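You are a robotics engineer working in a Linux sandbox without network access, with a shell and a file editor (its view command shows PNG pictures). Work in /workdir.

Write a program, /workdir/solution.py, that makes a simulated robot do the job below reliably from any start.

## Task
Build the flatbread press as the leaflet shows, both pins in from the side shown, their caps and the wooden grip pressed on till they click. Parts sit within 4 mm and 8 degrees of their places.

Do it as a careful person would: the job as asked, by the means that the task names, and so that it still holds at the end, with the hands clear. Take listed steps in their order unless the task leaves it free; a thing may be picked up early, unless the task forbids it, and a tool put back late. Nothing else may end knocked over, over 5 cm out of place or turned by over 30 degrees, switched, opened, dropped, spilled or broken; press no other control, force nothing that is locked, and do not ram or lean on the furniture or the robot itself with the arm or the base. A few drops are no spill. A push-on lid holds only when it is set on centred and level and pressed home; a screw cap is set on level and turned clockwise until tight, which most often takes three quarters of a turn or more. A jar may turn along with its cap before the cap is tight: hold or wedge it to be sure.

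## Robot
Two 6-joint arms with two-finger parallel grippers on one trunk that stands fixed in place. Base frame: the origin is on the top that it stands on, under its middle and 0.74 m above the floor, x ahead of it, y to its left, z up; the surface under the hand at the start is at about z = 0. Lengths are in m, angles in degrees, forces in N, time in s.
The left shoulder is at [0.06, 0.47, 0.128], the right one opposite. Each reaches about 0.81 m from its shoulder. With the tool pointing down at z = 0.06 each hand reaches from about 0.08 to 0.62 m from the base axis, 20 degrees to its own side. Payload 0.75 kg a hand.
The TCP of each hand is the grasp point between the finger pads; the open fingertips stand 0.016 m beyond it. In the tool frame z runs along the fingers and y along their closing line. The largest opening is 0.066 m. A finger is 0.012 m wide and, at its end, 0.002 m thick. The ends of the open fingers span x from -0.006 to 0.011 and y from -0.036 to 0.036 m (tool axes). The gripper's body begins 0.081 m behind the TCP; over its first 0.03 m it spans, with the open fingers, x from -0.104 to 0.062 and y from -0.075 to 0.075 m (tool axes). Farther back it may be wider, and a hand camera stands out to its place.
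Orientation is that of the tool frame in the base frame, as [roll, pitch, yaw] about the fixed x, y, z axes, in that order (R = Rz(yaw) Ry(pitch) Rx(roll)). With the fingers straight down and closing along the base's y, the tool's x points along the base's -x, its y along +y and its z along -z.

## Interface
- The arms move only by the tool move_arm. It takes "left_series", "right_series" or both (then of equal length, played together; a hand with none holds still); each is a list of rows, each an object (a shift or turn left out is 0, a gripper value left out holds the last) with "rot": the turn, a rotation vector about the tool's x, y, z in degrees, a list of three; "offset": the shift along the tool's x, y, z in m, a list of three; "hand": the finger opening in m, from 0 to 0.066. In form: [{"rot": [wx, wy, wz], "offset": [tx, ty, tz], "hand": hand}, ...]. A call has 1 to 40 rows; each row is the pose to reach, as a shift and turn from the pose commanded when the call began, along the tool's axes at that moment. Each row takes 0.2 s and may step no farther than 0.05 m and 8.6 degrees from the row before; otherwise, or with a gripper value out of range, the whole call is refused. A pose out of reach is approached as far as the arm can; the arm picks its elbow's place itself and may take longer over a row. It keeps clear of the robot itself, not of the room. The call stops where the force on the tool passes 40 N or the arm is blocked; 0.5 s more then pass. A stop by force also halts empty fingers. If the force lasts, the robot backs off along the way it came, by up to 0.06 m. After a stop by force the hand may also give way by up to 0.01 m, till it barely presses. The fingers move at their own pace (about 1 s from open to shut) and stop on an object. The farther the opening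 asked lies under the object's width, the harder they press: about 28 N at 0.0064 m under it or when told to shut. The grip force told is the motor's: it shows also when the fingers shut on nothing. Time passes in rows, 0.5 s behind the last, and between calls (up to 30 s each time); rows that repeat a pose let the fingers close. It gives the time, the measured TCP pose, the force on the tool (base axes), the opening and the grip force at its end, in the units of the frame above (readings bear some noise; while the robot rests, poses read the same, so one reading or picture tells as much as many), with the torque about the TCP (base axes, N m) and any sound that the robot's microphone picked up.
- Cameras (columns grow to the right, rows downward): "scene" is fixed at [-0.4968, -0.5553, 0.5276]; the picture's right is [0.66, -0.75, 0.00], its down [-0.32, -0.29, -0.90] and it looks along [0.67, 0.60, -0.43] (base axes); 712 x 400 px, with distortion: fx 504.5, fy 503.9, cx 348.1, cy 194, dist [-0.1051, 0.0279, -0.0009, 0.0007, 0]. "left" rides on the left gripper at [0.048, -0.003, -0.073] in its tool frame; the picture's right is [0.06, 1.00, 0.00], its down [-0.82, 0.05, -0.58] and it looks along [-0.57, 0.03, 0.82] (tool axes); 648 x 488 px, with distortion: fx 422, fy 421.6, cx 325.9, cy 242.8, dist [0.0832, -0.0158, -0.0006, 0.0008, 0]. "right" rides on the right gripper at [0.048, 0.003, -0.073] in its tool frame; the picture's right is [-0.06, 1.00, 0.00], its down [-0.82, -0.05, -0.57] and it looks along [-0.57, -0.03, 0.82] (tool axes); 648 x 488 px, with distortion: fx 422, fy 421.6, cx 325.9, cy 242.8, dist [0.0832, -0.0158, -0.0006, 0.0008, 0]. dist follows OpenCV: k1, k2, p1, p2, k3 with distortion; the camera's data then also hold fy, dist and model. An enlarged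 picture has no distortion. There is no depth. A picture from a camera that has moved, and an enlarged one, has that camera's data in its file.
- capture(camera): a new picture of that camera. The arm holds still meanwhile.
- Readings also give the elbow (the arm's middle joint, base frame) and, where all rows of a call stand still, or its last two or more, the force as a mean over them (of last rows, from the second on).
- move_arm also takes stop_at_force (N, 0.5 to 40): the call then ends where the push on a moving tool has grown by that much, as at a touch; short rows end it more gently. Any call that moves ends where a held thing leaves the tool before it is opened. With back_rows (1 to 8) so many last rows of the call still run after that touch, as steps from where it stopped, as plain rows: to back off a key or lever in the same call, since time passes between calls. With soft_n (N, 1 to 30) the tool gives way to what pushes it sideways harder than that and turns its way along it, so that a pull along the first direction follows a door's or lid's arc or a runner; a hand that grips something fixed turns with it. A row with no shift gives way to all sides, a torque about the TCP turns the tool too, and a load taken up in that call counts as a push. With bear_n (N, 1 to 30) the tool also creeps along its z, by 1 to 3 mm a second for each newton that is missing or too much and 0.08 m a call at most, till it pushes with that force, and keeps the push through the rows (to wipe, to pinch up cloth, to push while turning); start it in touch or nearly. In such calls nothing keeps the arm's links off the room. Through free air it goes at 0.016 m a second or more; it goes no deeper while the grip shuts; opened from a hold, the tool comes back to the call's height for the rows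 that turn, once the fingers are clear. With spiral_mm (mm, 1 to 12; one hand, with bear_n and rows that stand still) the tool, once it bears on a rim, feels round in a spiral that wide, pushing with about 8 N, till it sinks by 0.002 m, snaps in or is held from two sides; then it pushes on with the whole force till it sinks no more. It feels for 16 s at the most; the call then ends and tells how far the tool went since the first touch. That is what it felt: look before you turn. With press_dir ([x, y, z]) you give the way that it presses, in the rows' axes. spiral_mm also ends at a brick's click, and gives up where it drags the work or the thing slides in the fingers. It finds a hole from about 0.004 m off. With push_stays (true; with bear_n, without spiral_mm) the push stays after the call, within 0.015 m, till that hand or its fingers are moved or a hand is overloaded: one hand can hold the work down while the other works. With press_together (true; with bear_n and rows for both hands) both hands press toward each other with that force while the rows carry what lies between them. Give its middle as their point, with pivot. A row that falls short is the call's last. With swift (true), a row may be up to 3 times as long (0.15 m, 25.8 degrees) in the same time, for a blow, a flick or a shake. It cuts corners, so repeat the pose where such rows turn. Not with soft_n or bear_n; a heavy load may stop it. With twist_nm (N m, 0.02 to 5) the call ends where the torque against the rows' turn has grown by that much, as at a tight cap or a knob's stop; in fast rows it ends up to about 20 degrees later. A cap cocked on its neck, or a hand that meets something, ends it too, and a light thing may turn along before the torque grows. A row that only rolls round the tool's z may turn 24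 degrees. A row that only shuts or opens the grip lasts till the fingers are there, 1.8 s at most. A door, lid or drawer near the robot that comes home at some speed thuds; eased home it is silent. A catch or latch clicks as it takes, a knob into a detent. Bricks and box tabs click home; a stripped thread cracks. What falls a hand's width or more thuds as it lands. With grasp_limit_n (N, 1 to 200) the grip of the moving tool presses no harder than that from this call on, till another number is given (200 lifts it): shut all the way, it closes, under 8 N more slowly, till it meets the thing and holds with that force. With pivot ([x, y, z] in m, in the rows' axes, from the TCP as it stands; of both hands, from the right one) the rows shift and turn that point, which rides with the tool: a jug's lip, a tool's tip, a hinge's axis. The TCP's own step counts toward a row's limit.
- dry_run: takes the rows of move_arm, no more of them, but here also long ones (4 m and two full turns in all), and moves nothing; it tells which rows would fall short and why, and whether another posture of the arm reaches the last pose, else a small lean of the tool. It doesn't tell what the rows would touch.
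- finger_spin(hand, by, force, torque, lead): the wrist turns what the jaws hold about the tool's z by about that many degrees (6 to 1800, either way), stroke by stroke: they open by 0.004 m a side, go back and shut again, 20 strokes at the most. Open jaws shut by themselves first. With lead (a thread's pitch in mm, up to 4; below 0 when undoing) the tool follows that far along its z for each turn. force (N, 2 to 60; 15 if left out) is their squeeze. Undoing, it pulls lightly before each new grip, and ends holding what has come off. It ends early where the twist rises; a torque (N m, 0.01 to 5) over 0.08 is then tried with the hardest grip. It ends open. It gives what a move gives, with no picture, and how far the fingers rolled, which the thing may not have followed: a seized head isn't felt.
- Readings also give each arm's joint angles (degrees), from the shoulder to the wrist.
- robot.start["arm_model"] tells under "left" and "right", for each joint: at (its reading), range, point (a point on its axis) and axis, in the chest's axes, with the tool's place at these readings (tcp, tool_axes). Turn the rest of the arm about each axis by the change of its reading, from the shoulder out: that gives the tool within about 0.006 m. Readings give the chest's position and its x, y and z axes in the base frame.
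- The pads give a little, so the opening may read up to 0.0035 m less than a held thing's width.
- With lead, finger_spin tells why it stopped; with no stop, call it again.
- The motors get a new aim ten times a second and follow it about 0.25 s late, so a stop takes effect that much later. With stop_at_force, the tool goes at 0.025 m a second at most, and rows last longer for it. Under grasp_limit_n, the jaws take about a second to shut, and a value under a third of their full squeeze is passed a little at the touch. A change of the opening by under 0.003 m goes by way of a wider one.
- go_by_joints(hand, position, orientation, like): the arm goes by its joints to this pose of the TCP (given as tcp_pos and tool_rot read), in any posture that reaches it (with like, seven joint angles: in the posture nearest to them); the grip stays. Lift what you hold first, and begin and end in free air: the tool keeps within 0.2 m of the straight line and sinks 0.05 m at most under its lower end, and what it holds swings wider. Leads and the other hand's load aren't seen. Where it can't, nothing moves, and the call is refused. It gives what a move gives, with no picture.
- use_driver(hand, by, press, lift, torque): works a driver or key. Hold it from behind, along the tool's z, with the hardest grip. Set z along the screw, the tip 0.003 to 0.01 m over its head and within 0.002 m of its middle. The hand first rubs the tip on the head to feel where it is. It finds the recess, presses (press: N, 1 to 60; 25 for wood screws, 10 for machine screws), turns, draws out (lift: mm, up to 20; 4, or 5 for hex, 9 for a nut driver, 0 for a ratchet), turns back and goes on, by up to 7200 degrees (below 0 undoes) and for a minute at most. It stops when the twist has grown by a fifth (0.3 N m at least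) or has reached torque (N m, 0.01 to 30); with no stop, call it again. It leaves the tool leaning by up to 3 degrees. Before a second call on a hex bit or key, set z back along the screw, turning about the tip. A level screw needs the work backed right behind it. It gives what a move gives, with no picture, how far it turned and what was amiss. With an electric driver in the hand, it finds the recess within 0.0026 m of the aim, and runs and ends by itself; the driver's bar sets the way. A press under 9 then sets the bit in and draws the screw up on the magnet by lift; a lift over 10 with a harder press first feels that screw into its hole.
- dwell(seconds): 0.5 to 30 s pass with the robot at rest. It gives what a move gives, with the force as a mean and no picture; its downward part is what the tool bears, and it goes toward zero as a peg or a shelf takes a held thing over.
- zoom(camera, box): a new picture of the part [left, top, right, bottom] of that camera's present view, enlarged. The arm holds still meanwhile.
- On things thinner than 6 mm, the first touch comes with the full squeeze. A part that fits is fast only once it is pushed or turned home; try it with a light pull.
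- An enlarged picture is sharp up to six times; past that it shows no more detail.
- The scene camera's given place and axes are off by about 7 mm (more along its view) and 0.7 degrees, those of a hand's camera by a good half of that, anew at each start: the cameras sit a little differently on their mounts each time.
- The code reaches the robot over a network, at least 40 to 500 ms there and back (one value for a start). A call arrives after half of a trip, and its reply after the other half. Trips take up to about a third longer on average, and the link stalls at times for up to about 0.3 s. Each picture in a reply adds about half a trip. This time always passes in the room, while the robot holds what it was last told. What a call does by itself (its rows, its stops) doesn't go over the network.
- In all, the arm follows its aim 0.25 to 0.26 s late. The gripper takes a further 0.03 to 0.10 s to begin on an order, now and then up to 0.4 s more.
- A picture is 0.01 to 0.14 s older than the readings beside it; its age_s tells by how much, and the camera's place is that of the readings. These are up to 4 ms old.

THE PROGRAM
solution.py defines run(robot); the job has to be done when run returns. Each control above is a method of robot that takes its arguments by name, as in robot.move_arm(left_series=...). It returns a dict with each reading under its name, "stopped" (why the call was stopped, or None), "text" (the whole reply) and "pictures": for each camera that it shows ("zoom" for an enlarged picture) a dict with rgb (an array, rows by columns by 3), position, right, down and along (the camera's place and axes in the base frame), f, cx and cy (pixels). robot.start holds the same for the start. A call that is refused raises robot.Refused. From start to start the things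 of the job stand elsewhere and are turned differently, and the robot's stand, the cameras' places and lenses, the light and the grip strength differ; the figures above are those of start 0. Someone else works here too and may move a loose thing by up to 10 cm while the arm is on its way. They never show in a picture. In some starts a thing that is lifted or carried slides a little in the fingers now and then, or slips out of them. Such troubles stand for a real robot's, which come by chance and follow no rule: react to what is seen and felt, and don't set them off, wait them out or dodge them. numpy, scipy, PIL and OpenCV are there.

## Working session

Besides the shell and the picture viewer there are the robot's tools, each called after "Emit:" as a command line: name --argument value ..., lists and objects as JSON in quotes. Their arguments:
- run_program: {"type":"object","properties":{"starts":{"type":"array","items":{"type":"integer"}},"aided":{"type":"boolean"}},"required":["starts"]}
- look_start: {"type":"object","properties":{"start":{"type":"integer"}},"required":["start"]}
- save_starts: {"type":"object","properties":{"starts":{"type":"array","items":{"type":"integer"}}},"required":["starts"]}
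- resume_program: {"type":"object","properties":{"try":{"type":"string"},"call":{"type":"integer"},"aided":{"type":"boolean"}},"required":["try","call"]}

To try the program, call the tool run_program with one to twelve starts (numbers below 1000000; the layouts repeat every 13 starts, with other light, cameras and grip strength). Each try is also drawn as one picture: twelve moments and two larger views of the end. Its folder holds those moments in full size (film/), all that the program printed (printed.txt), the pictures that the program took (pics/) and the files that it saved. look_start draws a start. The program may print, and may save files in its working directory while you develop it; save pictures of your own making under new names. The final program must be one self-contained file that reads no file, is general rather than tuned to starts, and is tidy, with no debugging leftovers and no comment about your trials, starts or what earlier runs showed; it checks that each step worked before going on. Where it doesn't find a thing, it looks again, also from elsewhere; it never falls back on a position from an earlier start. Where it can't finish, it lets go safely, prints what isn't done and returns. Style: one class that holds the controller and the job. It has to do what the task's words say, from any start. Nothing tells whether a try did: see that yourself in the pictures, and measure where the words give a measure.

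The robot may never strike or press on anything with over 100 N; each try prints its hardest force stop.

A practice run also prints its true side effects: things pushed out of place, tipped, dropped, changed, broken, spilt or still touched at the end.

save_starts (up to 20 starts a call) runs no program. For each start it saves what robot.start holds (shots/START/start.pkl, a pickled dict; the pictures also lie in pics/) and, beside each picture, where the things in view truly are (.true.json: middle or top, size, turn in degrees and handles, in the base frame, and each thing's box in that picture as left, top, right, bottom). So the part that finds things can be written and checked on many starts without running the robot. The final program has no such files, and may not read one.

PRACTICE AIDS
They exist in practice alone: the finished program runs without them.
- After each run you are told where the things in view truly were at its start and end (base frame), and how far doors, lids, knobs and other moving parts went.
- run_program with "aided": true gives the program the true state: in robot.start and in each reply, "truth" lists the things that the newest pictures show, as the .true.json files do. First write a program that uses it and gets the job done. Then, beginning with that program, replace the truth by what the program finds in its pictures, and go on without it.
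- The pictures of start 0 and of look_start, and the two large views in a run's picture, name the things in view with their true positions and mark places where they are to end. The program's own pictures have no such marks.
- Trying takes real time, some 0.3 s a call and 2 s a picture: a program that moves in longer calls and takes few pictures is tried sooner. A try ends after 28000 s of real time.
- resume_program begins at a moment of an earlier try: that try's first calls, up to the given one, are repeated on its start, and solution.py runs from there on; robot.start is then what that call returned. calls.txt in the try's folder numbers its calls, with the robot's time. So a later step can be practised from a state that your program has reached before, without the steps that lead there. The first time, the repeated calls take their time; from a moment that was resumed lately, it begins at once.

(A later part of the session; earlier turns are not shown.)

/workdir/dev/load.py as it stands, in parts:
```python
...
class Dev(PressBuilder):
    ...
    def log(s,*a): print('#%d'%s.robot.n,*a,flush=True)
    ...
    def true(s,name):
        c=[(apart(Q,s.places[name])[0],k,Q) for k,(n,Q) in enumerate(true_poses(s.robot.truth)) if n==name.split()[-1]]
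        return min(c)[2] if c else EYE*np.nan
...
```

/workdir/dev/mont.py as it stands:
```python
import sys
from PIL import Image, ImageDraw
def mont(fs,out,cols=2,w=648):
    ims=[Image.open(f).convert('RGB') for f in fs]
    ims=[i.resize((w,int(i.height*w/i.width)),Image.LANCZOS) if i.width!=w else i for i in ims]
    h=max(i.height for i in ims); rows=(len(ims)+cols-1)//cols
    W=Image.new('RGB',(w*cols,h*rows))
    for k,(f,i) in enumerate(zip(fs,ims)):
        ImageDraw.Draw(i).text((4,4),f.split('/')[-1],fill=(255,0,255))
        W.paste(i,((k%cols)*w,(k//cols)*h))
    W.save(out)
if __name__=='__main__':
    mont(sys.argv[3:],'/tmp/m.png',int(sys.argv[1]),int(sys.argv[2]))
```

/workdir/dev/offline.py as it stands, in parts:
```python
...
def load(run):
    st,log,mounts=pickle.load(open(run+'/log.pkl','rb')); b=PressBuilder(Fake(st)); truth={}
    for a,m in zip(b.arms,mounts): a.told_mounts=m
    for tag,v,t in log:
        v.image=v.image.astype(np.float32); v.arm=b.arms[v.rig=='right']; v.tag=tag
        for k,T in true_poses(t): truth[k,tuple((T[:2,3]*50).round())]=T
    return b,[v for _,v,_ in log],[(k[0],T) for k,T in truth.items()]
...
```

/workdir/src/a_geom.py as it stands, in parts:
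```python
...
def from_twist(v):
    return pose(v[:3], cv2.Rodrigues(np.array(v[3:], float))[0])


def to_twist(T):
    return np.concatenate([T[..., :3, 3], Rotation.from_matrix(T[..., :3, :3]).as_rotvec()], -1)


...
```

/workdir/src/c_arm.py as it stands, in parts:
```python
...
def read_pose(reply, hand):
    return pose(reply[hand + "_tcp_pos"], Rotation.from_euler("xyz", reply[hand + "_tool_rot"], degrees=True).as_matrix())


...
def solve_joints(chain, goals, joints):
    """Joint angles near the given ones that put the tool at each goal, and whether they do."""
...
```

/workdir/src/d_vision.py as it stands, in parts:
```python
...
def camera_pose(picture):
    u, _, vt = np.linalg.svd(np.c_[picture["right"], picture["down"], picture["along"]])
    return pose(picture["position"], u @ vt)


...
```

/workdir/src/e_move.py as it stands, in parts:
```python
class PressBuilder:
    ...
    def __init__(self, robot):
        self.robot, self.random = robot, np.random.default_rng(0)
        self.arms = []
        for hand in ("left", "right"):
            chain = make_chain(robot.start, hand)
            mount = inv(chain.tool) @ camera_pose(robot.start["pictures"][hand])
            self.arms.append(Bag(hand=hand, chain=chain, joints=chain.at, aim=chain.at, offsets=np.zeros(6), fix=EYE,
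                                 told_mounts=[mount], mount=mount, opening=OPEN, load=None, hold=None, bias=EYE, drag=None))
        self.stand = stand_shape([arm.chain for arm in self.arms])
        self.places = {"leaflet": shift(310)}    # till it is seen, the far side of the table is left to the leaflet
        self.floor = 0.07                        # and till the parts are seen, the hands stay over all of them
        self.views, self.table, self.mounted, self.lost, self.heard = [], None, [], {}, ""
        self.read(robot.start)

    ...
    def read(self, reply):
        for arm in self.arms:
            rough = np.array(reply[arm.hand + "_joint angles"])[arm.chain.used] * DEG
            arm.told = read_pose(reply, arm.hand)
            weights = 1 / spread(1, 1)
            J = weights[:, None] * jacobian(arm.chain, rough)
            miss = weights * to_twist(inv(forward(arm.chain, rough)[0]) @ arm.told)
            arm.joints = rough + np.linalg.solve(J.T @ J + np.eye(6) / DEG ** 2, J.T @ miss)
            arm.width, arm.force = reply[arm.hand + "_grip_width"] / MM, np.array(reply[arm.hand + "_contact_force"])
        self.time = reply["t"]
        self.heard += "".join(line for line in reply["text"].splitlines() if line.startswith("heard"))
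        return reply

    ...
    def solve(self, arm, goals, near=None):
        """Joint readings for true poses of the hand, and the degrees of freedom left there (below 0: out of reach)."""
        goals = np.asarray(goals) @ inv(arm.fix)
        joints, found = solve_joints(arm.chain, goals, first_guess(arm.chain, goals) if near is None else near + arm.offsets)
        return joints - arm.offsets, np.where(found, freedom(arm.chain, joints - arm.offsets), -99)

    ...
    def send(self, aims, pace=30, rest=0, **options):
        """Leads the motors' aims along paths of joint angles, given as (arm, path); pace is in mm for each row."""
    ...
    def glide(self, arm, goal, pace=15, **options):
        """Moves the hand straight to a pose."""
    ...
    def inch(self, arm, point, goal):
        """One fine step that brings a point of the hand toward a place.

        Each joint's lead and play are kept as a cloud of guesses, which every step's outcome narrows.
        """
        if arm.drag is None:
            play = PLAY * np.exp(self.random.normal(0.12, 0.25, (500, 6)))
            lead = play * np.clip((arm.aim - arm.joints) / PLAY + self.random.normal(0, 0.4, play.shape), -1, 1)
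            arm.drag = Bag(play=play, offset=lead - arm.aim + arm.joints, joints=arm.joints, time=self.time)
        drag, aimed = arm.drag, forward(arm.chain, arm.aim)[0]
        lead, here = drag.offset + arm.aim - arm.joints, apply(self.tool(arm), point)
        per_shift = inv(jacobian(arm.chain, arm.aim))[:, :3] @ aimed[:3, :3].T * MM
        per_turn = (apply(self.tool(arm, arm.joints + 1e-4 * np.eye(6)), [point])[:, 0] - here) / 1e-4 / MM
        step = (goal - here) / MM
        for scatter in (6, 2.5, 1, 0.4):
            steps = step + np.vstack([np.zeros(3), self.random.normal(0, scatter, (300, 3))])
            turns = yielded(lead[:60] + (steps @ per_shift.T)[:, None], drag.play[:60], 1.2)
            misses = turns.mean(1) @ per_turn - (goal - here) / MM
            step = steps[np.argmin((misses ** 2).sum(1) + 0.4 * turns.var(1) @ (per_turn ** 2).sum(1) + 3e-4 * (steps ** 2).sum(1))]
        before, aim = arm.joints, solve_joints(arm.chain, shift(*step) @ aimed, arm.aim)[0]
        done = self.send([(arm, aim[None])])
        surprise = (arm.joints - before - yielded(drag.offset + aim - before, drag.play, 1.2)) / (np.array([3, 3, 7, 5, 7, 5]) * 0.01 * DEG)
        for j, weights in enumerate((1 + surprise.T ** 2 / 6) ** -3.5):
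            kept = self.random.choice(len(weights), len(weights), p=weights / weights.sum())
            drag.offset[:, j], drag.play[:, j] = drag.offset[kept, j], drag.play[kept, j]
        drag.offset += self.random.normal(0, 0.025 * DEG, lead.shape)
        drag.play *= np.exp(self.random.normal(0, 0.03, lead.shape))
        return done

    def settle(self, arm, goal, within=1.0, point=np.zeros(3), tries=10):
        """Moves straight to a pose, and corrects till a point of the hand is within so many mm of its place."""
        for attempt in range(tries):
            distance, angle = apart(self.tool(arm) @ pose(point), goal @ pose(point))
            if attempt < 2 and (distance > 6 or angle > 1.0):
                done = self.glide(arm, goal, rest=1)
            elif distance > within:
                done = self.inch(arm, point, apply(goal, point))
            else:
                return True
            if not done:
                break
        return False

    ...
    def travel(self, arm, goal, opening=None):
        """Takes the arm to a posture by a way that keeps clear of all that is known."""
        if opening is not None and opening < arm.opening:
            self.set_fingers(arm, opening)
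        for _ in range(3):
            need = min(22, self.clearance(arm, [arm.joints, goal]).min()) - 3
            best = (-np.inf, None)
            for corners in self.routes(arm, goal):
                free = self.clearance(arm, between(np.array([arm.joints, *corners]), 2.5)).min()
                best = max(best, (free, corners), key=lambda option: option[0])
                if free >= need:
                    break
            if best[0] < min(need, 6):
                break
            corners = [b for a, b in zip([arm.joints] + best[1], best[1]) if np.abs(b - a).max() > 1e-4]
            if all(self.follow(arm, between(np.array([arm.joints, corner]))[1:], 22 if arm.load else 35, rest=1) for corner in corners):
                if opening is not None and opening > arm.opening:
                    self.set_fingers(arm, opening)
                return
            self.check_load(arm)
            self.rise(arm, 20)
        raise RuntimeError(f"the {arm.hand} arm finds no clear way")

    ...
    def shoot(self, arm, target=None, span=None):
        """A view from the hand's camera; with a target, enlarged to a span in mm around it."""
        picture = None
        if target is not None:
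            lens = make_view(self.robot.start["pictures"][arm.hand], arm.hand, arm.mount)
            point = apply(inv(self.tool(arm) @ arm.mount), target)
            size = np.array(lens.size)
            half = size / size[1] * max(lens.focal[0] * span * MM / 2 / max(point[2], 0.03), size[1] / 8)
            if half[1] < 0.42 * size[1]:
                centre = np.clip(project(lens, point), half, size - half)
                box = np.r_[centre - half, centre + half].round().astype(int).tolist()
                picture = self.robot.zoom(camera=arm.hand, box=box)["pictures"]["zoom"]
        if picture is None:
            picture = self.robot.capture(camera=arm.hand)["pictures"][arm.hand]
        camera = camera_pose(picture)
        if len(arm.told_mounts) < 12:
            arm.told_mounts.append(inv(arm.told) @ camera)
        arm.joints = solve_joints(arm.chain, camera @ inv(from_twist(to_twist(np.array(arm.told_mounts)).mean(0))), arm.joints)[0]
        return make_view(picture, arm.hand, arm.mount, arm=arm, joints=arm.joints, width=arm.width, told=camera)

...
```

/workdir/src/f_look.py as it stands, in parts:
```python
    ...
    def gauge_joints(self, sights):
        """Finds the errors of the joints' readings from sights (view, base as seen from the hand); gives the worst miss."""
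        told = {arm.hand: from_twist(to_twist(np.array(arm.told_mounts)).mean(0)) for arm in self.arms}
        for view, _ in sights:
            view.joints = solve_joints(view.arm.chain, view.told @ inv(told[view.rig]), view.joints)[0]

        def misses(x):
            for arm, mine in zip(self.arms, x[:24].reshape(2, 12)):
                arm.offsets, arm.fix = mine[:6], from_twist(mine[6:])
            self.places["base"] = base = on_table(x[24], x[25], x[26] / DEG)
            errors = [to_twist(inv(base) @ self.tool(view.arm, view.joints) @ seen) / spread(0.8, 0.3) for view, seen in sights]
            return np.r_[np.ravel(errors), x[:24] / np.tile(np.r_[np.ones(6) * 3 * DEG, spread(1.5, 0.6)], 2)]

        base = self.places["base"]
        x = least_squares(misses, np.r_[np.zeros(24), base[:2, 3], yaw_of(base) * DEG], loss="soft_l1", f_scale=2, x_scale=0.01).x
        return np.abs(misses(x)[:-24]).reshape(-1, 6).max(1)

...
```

```bash
cd /workdir; cat > /tmp/t4.py <<'E'
exec(open('/workdir/dev/load.py').read())
import glob
print(glob.glob('runs/*/log.pkl')[:3])
for run in ('007_start2','007_start16'):
    st,out=pickle.load(open(f'runs/{run}/true.pkl','rb')); print(out[0].keys(), out[0]['r'].keys())
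    for h in ('left','right'):
        O=[o for o in out if o['h']==h and o['n']=='move']
        print(h,len(O),[k for k in O[0]])
E
python3 /tmp/t4.py; cat dev/a_true.py; cat dev/basic.py | head -30
```

```text
['runs/009_start23/log.pkl', 'runs/004_start3/log.pkl', 'runs/009_start24/log.pkl']
dict_keys(['h', 'n', 'Tr', 'Tc', 'Tt', 'r', 'm', 'cov', 'W']) dict_keys(['stopped', 'text', 't', 'left_tcp_pos', 'left_tool_rot', 'left_contact_force', 'left_moment', 'left_grip_width', 'left_grip_force', 'left_joint angles', 'left_elbow', 'right_tcp_pos', 'right_tool_rot', 'right_contact_force', 'right_moment', 'right_grip_width', 'right_grip_force', 'right_joint angles', 'right_elbow', "right joints allow a turn about the tool's z of", 'chest position', 'chest axes', 'truth'])
left 13 ['h', 'n', 'Tr', 'Tc', 'Tt', 'r', 'm', 'cov', 'W']
right 13 ['h', 'n', 'Tr', 'Tc', 'Tt', 'r', 'm', 'cov', 'W']
dict_keys(['h', 'n', 'Tr', 'Tc', 'Tt', 'r', 'm', 'cov', 'W']) dict_keys(['stopped', 'text', 't', 'left_tcp_pos', 'left_tool_rot', 'left_contact_force', 'left_moment', 'left_grip_width', 'left_grip_force', 'left_joint angles', 'left_elbow', 'right_tcp_pos', 'right_tool_rot', 'right_contact_force', 'right_moment', 'right_grip_width', 'right_grip_force', 'right_joint angles', 'right_elbow', "right joints allow a turn about the tool's z of", 'chest position', 'chest axes', 'truth'])
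left 13 ['h', 'n', 'Tr', 'Tc', 'Tt', 'r', 'm', 'cov', 'W']
right 13 ['h', 'n', 'Tr', 'Tc', 'Tt', 'r', 'm', 'cov', 'W']
exec(open('/workdir/dev/par.py').read())
np.set_printoptions(suppress=True,linewidth=200)
run=sys.argv[1]; L=pickle.load(open(run+'/log.pkl','rb')); st=L[0][1]
cal={}
for h in('left','right'):
    cal[h],m=calib(make_view(st['pictures'][h],h,read_pose(st,h)),h,st[h+'_grip_width']); print(h,(to_twist(cal[h])*1000).round(1),m)
t=[t for t in st['truth'] if t['name']=='press base'][0]; W=on_table(*t['centre'][:2],t['yaw']+90)
FF=finger_shape(0.066); f=SHAPES['base']; out=[]; rng=np.random.default_rng(0); D={h:np.eye(4) for h in cal}
for n,r in L[1:]:
    if n!='cap': last=r; ln=n; continue
    h=list(r['pictures'])[0]; Tr=read_pose(last,h); v=make_view(r['pictures'][h],h,Tr)
    v0=make_view(st['pictures'][h],h,read_pose(st,h))
    Tc=Tr@v.mount@inv(v0.mount); v.mount=inv(cal[h])@v0.mount
    T=inv(Tc@D[h])@W; cam=inv(v.mount); e=outline(f,v,cam@T,[(FF,cam,0.001)]); sc=v.focal[0]*MM/0.26
    d,s=best_slide(edge_maps(v,1.5),1.5,e,25*sc)
    T=v.mount@pose(rotation=cv2.Rodrigues(np.array([-d[1],d[0],0.])/v.focal[0])[0])@cam@T; best=None
    for k in range(6):
        T1=T@from_twist(rng.normal(size=6)*spread(2,2)*(k>0))
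        rr=fit_poses({h:np.eye(4),'f':T1},[('f',f,None),(h,FF,0.001)],[v],[(h,None,np.eye(4),spread(.01,.01)),('f',None,T,spread(8,3))],[6,4,3,2,1])
        if best is None or rr.match['f']>best.match['f']: best=rr
    Tt=W@inv(best.poses['f']); D[h]=inv(Tc)@Tt
    out.append(dict(h=h,n=ln,Tr=Tr,Tc=Tc,Tt=Tt,r={k:x for k,x in last.items() if k!='pictures'},m=best.match['f'],cov=best.covariance['f'],W=W))
    tw=to_twist(D[h]); print(h[0],ln if type(ln) is str else ln[2],last[h+'_joint angles'],(tw[:3]*1000).round(1),(tw[3:]/DEG).round(2),round(best.match['f'],2),(to_twist(inv(Tr)@Tc)[:3]*1000).round(1)) if len(sys.argv)>2 and h==sys.argv[2] else 0
pickle.dump(({k:x for k,x in st.items() if k!='pictures'},out),open(run+'/true.pkl','wb'))
import numpy as np, pickle, os, time
from scipy.spatial.transform import Rotation as Rot
def T_of(p,R):
    T=np.eye(4); T[:3,:3]=R; T[:3,3]=p; return T
def tool(yaw,tilt=0,roll=0):
    # camera looks toward heading yaw; tilt leans the fingers forward
    return Rot.from_euler('z',yaw,degrees=True).as_matrix()@Rot.from_euler('x',roll,degrees=True).as_matrix()@Rot.from_euler('y',-tilt,degrees=True).as_matrix()@np.diag([-1.,1,-1])
class B:
    def __init__(s,robot):
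        s.r=robot; s.last=robot.start; s.log=[]
    def keep(s,r,name=''):
        if 'left_tcp_pos' in r: s.last=r
        s.log.append((name,r)); return r
    def pose(s,h):
        return T_of(s.last[h+'_tcp_pos'],Rot.from_euler('xyz',s.last[h+'_tool_rot'],degrees=True).as_matrix())
    def go(s,h,p,R,hand=None,step=0.03,**kw):
        T=s.pose(h); d=T[:3,:3].T@(np.array(p)-T[:3,3]); w=Rot.from_matrix(T[:3,:3].T@R).as_rotvec(degrees=True)
        n=int(max(1,np.ceil(np.linalg.norm(d)/step),np.ceil(np.linalg.norm(w)/8)))
        rows=[dict(rot=list(map(float,w*k/n)),offset=list(map(float,d*k/n))) for k in range(1,n+1)]
        if hand is not None:
            for r in rows: r['hand']=hand
        r=s.keep(s.r.move_arm(**{h+'_series':rows},**kw),'move')
        T=s.pose(h)
        if r['stopped']: print(h,'goal',np.round(p,3),'err mm',np.round((T[:3,3]-p)*1000,1),'deg',np.round(Rot.from_matrix(T[:3,:3]@R.T).as_rotvec(degrees=True),1),'F',r[h+'_contact_force'],r['stopped'],list(r['pictures']),r['t'])
        return r
    def save(s):
        pickle.dump(s.log,open('log.pkl','wb'))
```

```bash
cd /workdir; cat > /tmp/t4.py <<'E'
exec(open('/workdir/dev/load.py').read())
for run in ('007_start2','007_start16'):
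    st,out=pickle.load(open(f'runs/{run}/true.pkl','rb'))
    for h in ('left','right'):
        O=[o for o in out if o['h']==h]
        A=np.vstack([np.c_[o['Tr'][:3,:3],np.eye(3)] for o in O]); y=np.hstack([(o['Tc']-o['Tr'])[:3,3] for o in O])/MM
        x=np.linalg.solve(A.T@A+1e-2*np.eye(6),A.T@y); x0=np.linalg.lstsq(A[:,:3],y,rcond=None)[0]
        print(run,h,len(O),x.round(2),'res',(y-A@x).reshape(-1,3).std(0).round(2),'tool only',(y-A[:,:3]@x0).reshape(-1,3).std(0).round(2), 'rot',np.std([to_twist(inv(o['Tr'])@o['Tc'])[3:]/DEG for o in O],0).round(2))
E
python3 /tmp/t4.py
```

```text
007_start2 left 37 [ 0.29  0.69 -0.51  0.   -0.66 -0.49] res [0.3  0.24 0.25] tool only [0.32 0.26 0.28] rot [0.09 0.06 0.05]
007_start2 right 37 [ 0.76 -0.47  0.45  0.37 -0.07  0.77] res [0.27 0.39 0.39] tool only [0.33 0.38 0.38] rot [0.12 0.13 0.1 ]
007_start16 left 37 [-0.58  0.3  -0.77 -0.65 -0.6  -0.69] res [0.25 0.24 0.22] tool only [0.29 0.31 0.26] rot [0.07 0.07 0.05]
007_start16 right 37 [ 0.52  0.65  0.25  0.41 -0.71  0.2 ] res [0.18 0.18 0.18] tool only [0.26 0.23 0.2 ] rot [0.06 0.07 0.06]
```

```bash
cd /workdir; python3 - <<'E'
p='src/e_move.py'; s=open(p).read()
s=s.replace("""                                 told_mounts=[mount], mount=mount, opening""","""                                 mount=mount, opening""")
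s=s.replace("""            arm.told = read_pose(reply, arm.hand)
""","").replace("@ arm.told)","@ read_pose(reply, arm.hand))")
s=s.replace("""        camera = camera_pose(picture)
        if len(arm.told_mounts) < 12:
            arm.told_mounts.append(inv(arm.told) @ camera)
        arm.joints = solve_joints(arm.chain, camera @ inv(from_twist(to_twist(np.array(arm.told_mounts)).mean(0))), arm.joints)[0]
""","").replace("width=arm.width, told=camera)","width=arm.width)")
s=s.replace("done = self.send([(arm, aim[None])])","done = self.send([(arm, aim[None])], rest=2)").replace(", 1.2)",", 1.6)")
s=s.replace("22 if arm.load else 35, rest=1)","22 if arm.load else 35, rest=2)").replace("done = self.glide(arm, goal, rest=1)","done = self.glide(arm, goal, rest=2)")
open(p,'w').write(s)
p='src/f_look.py'; s=open(p).read()
s=s.replace("""        told = {arm.hand: from_twist(to_twist(np.array(arm.told_mounts)).mean(0)) for arm in self.arms}
        for view, _ in sights:
            view.joints = solve_joints(view.arm.chain, view.told @ inv(told[view.rig]), view.joints)[0]

""","")
open(p,'w').write(s)
E
grep -n "told\|1\.6)" src/*.py | cut -c1-170
```

```text
src/e_move.py:137:            turns = yielded(lead[:60] + (steps @ per_shift.T)[:, None], drag.play[:60], 1.6)
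src/e_move.py:142:        surprise = (arm.joints - before - yielded(drag.offset + aim - before, drag.play, 1.6)) / (np.array([3, 3, 7, 5, 7, 5]) * 0.01 * DEG)
```

Emit:
resume_program --try "029_start3" --call 286

```text
start 3: the program ran to its end; ended at 860 s after 231 calls; force stops 0; side effects: pr grip is still touched; picture: runs/031_start3/film.png
truly, at the start (base frame, m): press base middle [0.191, -0.023, 0.033], turned -96.0 degrees; press plate middle [0.26, 0.329, 0.013], turned -103.0 degrees; press lever middle [0.124, -0.165, 0.008], turned -100.0 degrees; hinge pin middle [0.058, -0.276, 0.016], turned 0.0 degrees; hinge pin middle [0.122, -0.276, 0.016], turned 0.0 degrees; wooden grip middle [0.341, -0.208, 0.012], turned -97.0 degrees; pin cap middle [0.03, 0.128, 0.01], turned -42.0 degrees; pin cap middle [0.147, 0.188, 0.01], turned -20.0 degrees
truly, at the end (base frame, m): press base middle [0.194, -0.017, 0.033], turned -91.0 degrees; press plate middle [0.209, -0.018, 0.033], turned -91.0 degrees; press lever middle [0.208, -0.019, 0.054], turned -92.0 degrees; hinge pin middle [0.29, -0.033, 0.034], turned -9.0 degrees; hinge pin middle [0.097, -0.017, 0.053], turned -1.0 degrees; wooden grip middle [0.339, -0.023, 0.055], turned -91.0 degrees; pin cap middle [0.097, 0.016, 0.053], turned -1.0 degrees; leaflet middle [0.512, 0.0, 0.133], turned -93.0 degrees
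06] lead [ 0.27 -0.42 -0.47 -0.2   0.39  0.35]
#494       nudge 33.0 [-32.3   0.3  -0.6] daim [ 0.22 -0.89  2.29 -0.02 -1.39  0.26] dq [ 0.25 -0.88  1.91 -0.08 -1.23  0.19] lead [ 0.24 -0.43 -0.09 -0.15  0.23  0.41]
#495       nudge 31.0 [-30.2   0.3  -0.2] daim [ 0.18  0.14 -0.39 -0.01  0.26  0.17] dq [ 0.17 -0.04 -0.    0.01  0.32  0.19] lead [ 0.24 -0.26 -0.48 -0.17  0.18  0.4 ]
#496       nudge 29.5 [-30.   -0.4   0.3] daim [ 0.1  -0.08  0.18 -0.01 -0.1   0.1 ] dq [ 0.06 -0.02 -0.05 -0.03 -0.05  0.08] lead [ 0.28 -0.31 -0.25 -0.15  0.13  0.42]
#497       shoot [-30.   -0.4   0.3] [0. 0. 0. 0. 0. 0.]
#498    look [-30.1  -0.3   0.2] [-0.4 -0.5  0. ] 0.82(272) 0.98(176) | 0.77(392) 0.88(170)
#499       nudge 24.0 [-24.2  -0.3  -0.6] daim [ 0.53 -1.16  2.28 -0.04 -1.1   0.57] dq [ 0.55 -0.94  1.84 -0.08 -1.07  0.59] lead [ 0.26 -0.54  0.19 -0.11  0.09  0.4 ]
#500       shoot [-24.2  -0.3  -0.6] [0. 0. 0. 0. 0. 0.]
#501    look [-23.8   0.   -0.2] [-0.2 -0.1  0.1] 0.86(231) 0.97(170) | 0.75(357) 0.89(159)
#502       nudge 20.1 [-20.1   0.4  -0. ] daim [ 0.34 -0.45  0.78 -0.02 -0.33  0.36] dq [ 0.33 -0.6   1.03 -0.06 -0.45  0.33] lead [ 0.27 -0.39 -0.05 -0.08  0.21  0.43]
#503       nudge 16.4 [-16.    0.3  -0.3] daim [ 0.35 -0.44  0.9  -0.02 -0.45  0.37] dq [ 0.39 -0.47  0.89 -0.04 -0.42  0.41] lead [ 0.22 -0.36 -0.05 -0.06  0.17  0.39]
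#504       shoot [-16.    0.3  -0.3] [0. 0. 0. 0. 0. 0.]
#505    look [-16.1   0.3  -0.2] [0.1 0.1 0. ] 0.84(209) 0.98(180) | 0.73(346) 0.91(162)
#505 state base [194.4 -17.8 1.5 | 0.1 0.7 -1.6] high pin [0.0 0.0 -0.0 | 0.0 0.0 -0.0] high cap [-0.0 -0.0 -0.0 | -0.0 0.0 -0.0]
checkpoint grip call 505
#506 push 0 F -4.1 travel 8.2 
#507       shoot [-7.9 -2.2  0. ] [0. 0. 0. 0. 0. 0.]
#508    look [-7.7 -0.3 -0. ] [-0.1 -0.5 -0.3] 0.89(108) 0.97(180) | 0.72(327) 0.88(183)
#508 [195.3 -18.2 0.6 | -0.3 0.2 -1.7]
#509 push 1 F -6.3 travel 15.3 
#510       shoot [-0.4  0.7 -0.6] [0. 0. 0. 0. 0. 0.]
#511    look [-2.3  0.3  0.2] [-1.  -0.5  0.5] 0.99(68) 0.93(184) | 0.71(304) 0.93(180)
#511 [195.3 -18.0 1.0 | -0.3 0.4 -1.6]
   #512 heard: snap
#512 push 2 F -9.9 travel 17.0 heard: snap
#513       shoot [-0.5  1.   0.9] [0. 0. 0. 0. 0. 0.]
#514    look [-1.1 -0.   0.4] [-1.5 -0.5  0.3] 0.93(70) 0.92(187) | 0.68(289) 0.84(181)
#514 [195.2 -18.7 0.9 | -0.6 0.2 -1.2]
#516       shoot [-1.3  0.7  1.1] [0. 0. 0. 0. 0. 0.]
#517    look [ 0.5  0.6 -0.2] [ 0.3 -0.4  0.5] 0.95(67) 0.93(184) | 0.66(276) 0.87(179)
checkpoint pressed call 517
```

```bash
cd /workdir; grep -v "shoot\|nudge" runs/031_start3/printed.txt | cut -c1-150 | head -70; cd runs/031_start3/ov;  python3 ../../../dev/mont.py 1 1296 0511_watch.jpg 0517_watch.jpg
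```

```text
#286 == mount lever t=0 cpu=1
#297 take right lever True 15.5 [-100.6 -0.2 11.6 | -179.7 0.1 0.1]
#308    look [ 3.4 -1.7 35.7] [-0.8  0.4  0.5] 1.00(82) 0.96(90) | 0.87(235) 0.77(133)
#313    look [ 0.5  0.1 34.8] [-0.9  0.1 -0.5] 1.00(69) 0.98(90) | 0.91(225) 0.78(131)
#319    look [-0.5 -0.6 23.3] [-0.4 -0.2 -0.7] 1.00(81) 0.97(89) | 0.85(197) 0.81(136)
#322    look [-0.2 -0.2 23.2] [-0.5 -0.1 -0.7] 1.00(82) 0.97(89) | 0.86(195) 0.75(136)
#325    look [ 0.   0.2 18.2] [-0.3 -0.7 -0.7] 0.99(80) 0.99(90) | 0.85(219) 0.81(113)
#329    look [-0.2 -0.5 10.3] [-0.1 -0.8 -0.9] 0.99(96) 0.99(90) | 0.90(230) 0.84(100)
#333    look [-0.4  0.1  2.3] [-0.7 -0.7 -1. ] 0.94(101) 0.81(91) | 0.92(243) 0.90(83)
#335    look [-0.5  0.   2. ] [-0.9 -0.7 -1. ] 0.97(103) 0.84(91) | 0.91(245) 0.89(83)
#342 state base [194.5 -16.9 0.0 | 0.1 0.3 -2.4] low cap [-0.0 0.0 -0.0 | 0.0 0.0 0.0] lever [1.0 0.3 -0.2 | -0.1 0.0 -0.9]
checkpoint lever call 342
#342 == mount high pin t=563 cpu=12
#352 take right high pin True 18.2 [0.7 -0.0 8.3 | 179.6 -9.6 -179.1]
#361    look [-70.2   0.8  -1.4] [15.4  1.4 -0.8] 0.97(110) 0.97(165) | 0.92(284) 0.89(234)
#365    look [-67.1  -0.6   0.2] [14.7 -0.1 -0.4] 0.97(112) 0.98(164) | 0.92(286) 0.93(227)
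#371    look [-57.7   0.3   1.1] [14.1 -1.4 -0.6] 0.95(122) 0.99(100) | 0.96(241) 0.91(174)
#374    look [-57.3   0.4   0.3] [13.9 -1.3 -0.6] 0.94(122) 0.98(100) | 0.93(243) 0.88(172)
#377    look [-50.8   0.2   1.2] [13.9 -1.3 -1. ] 0.95(120) 1.00(105) | 0.92(239) 0.86(168)
#381    look [-43.7  -0.6   1.1] [14.2 -1.  -0.3] 0.92(114) 0.99(105) | 0.98(242) 0.87(170)
#385    look [-37.2  -0.6   1.1] [14.1 -0.9 -0.3] 0.95(116) 1.00(92) | 0.98(234) 0.87(160)
#389    look [-30.9  -0.6   1.2] [14.  -1.  -0.4] 0.97(103) 1.00(83) | 0.97(238) 0.84(143)
#393    look [-23.4  -0.6   1.1] [13.9 -1.4 -0.4] 0.99(94) 0.94(84) | 0.96(237) 0.85(130)
#397    look [-16.2  -0.7   1.5] [13.8 -1.3 -0.5] 0.96(89) 0.94(71) | 0.97(239) 0.84(107)
#401    look [-8.3 -1.1  1.2] [14.1 -0.9 -0.6] 0.97(94) 0.95(83) | 0.97(233) 0.86(97)
#405    look [-2.4 -0.9  1.1] [13.7 -1.  -0.9] 0.96(108) 0.94(81) | 0.97(229) 0.90(84)
#411 state base [194.8 -18.6 0.4 | -0.1 -0.1 -2.3] lever [0.3 0.6 -0.3 | -0.1 0.1 -0.9] high pin [-2.0 -1.2 0.1 | 0.0 -0.5 -0.8]
checkpoint high_pin call 411
#411 == mount high cap t=661 cpu=21
#422 take left high cap True 18.4 [3.1 0.0 11.2 | -179.1 -24.3 179.7]
#431    look [-28.6   0.7   0.8] [-0.9 -0.6 -1.1] 0.97(171) 0.96(134) | 0.92(390) 0.91(111)
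#435    look [-22.7  -0.2  -0.4] [-0.8  0.1 -0. ] 0.95(171) 0.97(131) | 0.94(393) 0.95(77)
#441    look [-12.6  -0.   -0.4] [-0.4 -0.3 -0.3] 0.97(137) 0.98(133) | 0.93(286) 0.93(72)
#444    look [-7.6 -0.5  0.1] [-0.2  0.2  0. ] 0.97(141) 0.97(132) | 0.95(285) 0.98(75)
#447    look [-5.6 -0.5 -1.2] [-0.4  0.3 -0.2] 0.96(140) 0.96(134) | 0.94(285) 0.97(52)
#454    look [-5.3 -0.8 -0.8] [-0.9  1.7  0.9] 0.98(193) 0.95(133) | 0.98(111) 0.98(7)
   #461 heard: snap
#462 press True
#469 state base [194.2 -19.2 0.2 | -0.1 -0.1 -1.8] high pin [-0.8 0.1 -0.5 | -0.0 -0.2 0.0] high cap [2.8 -0.4 -0.8 | -0.7 0.3 0.2]
checkpoint high_cap call 469
#469 == mount grip t=754 cpu=28
#480 take right grip True 22.9 [-4.5 -0.0 9.5 | 179.3 -0.4 -179.9]
#489    look [-38.1   4.5  -0. ] [ 1.5 -1.5 -1.9] 0.82(293) 0.97(185) | 0.69(500) 0.88(172)
#492    look [-40.8   0.7  -0.1] [ 0.4 -0.  -0.1] 0.84(326) 0.96(180) | 0.72(503) 0.91(162)
#498    look [-30.1  -0.3   0.2] [-0.4 -0.5  0. ] 0.82(272) 0.98(176) | 0.77(392) 0.88(170)
#501    look [-23.8   0.   -0.2] [-0.2 -0.1  0.1] 0.86(231) 0.97(170) | 0.75(357) 0.89(159)
#505    look [-16.1   0.3  -0.2] [0.1 0.1 0. ] 0.84(209) 0.98(180) | 0.73(346) 0.91(162)
#505 state base [194.4 -17.8 1.5 | 0.1 0.7 -1.6] high pin [0.0 0.0 -0.0 | 0.0 0.0 -0.0] high cap [-0.0 -0.0 -0.0 | -0.0 0.0 -0.0]
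checkpoint grip call 505
#506 push 0 F -4.1 travel 8.2 
#508    look [-7.7 -0.3 -0. ] [-0.1 -0.5 -0.3] 0.89(108) 0.97(180) | 0.72(327) 0.88(183)
#508 [195.3 -18.2 0.6 | -0.3 0.2 -1.7]
#509 push 1 F -6.3 travel 15.3 
#511    look [-2.3  0.3  0.2] [-1.  -0.5  0.5] 0.99(68) 0.93(184) | 0.71(304) 0.93(180)
#511 [195.3 -18.0 1.0 | -0.3 0.4 -1.6]
   #512 heard: snap
#512 push 2 F -9.9 travel 17.0 heard: snap
#514    look [-1.1 -0.   0.4] [-1.5 -0.5  0.3] 0.93(70) 0.92(187) | 0.68(289) 0.84(181)
#514 [195.2 -18.7 0.9 | -0.6 0.2 -1.2]
#517    look [ 0.5  0.6 -0.2] [ 0.3 -0.4  0.5] 0.95(67) 0.93(184) | 0.66(276) 0.87(179)
checkpoint pressed call 517
```

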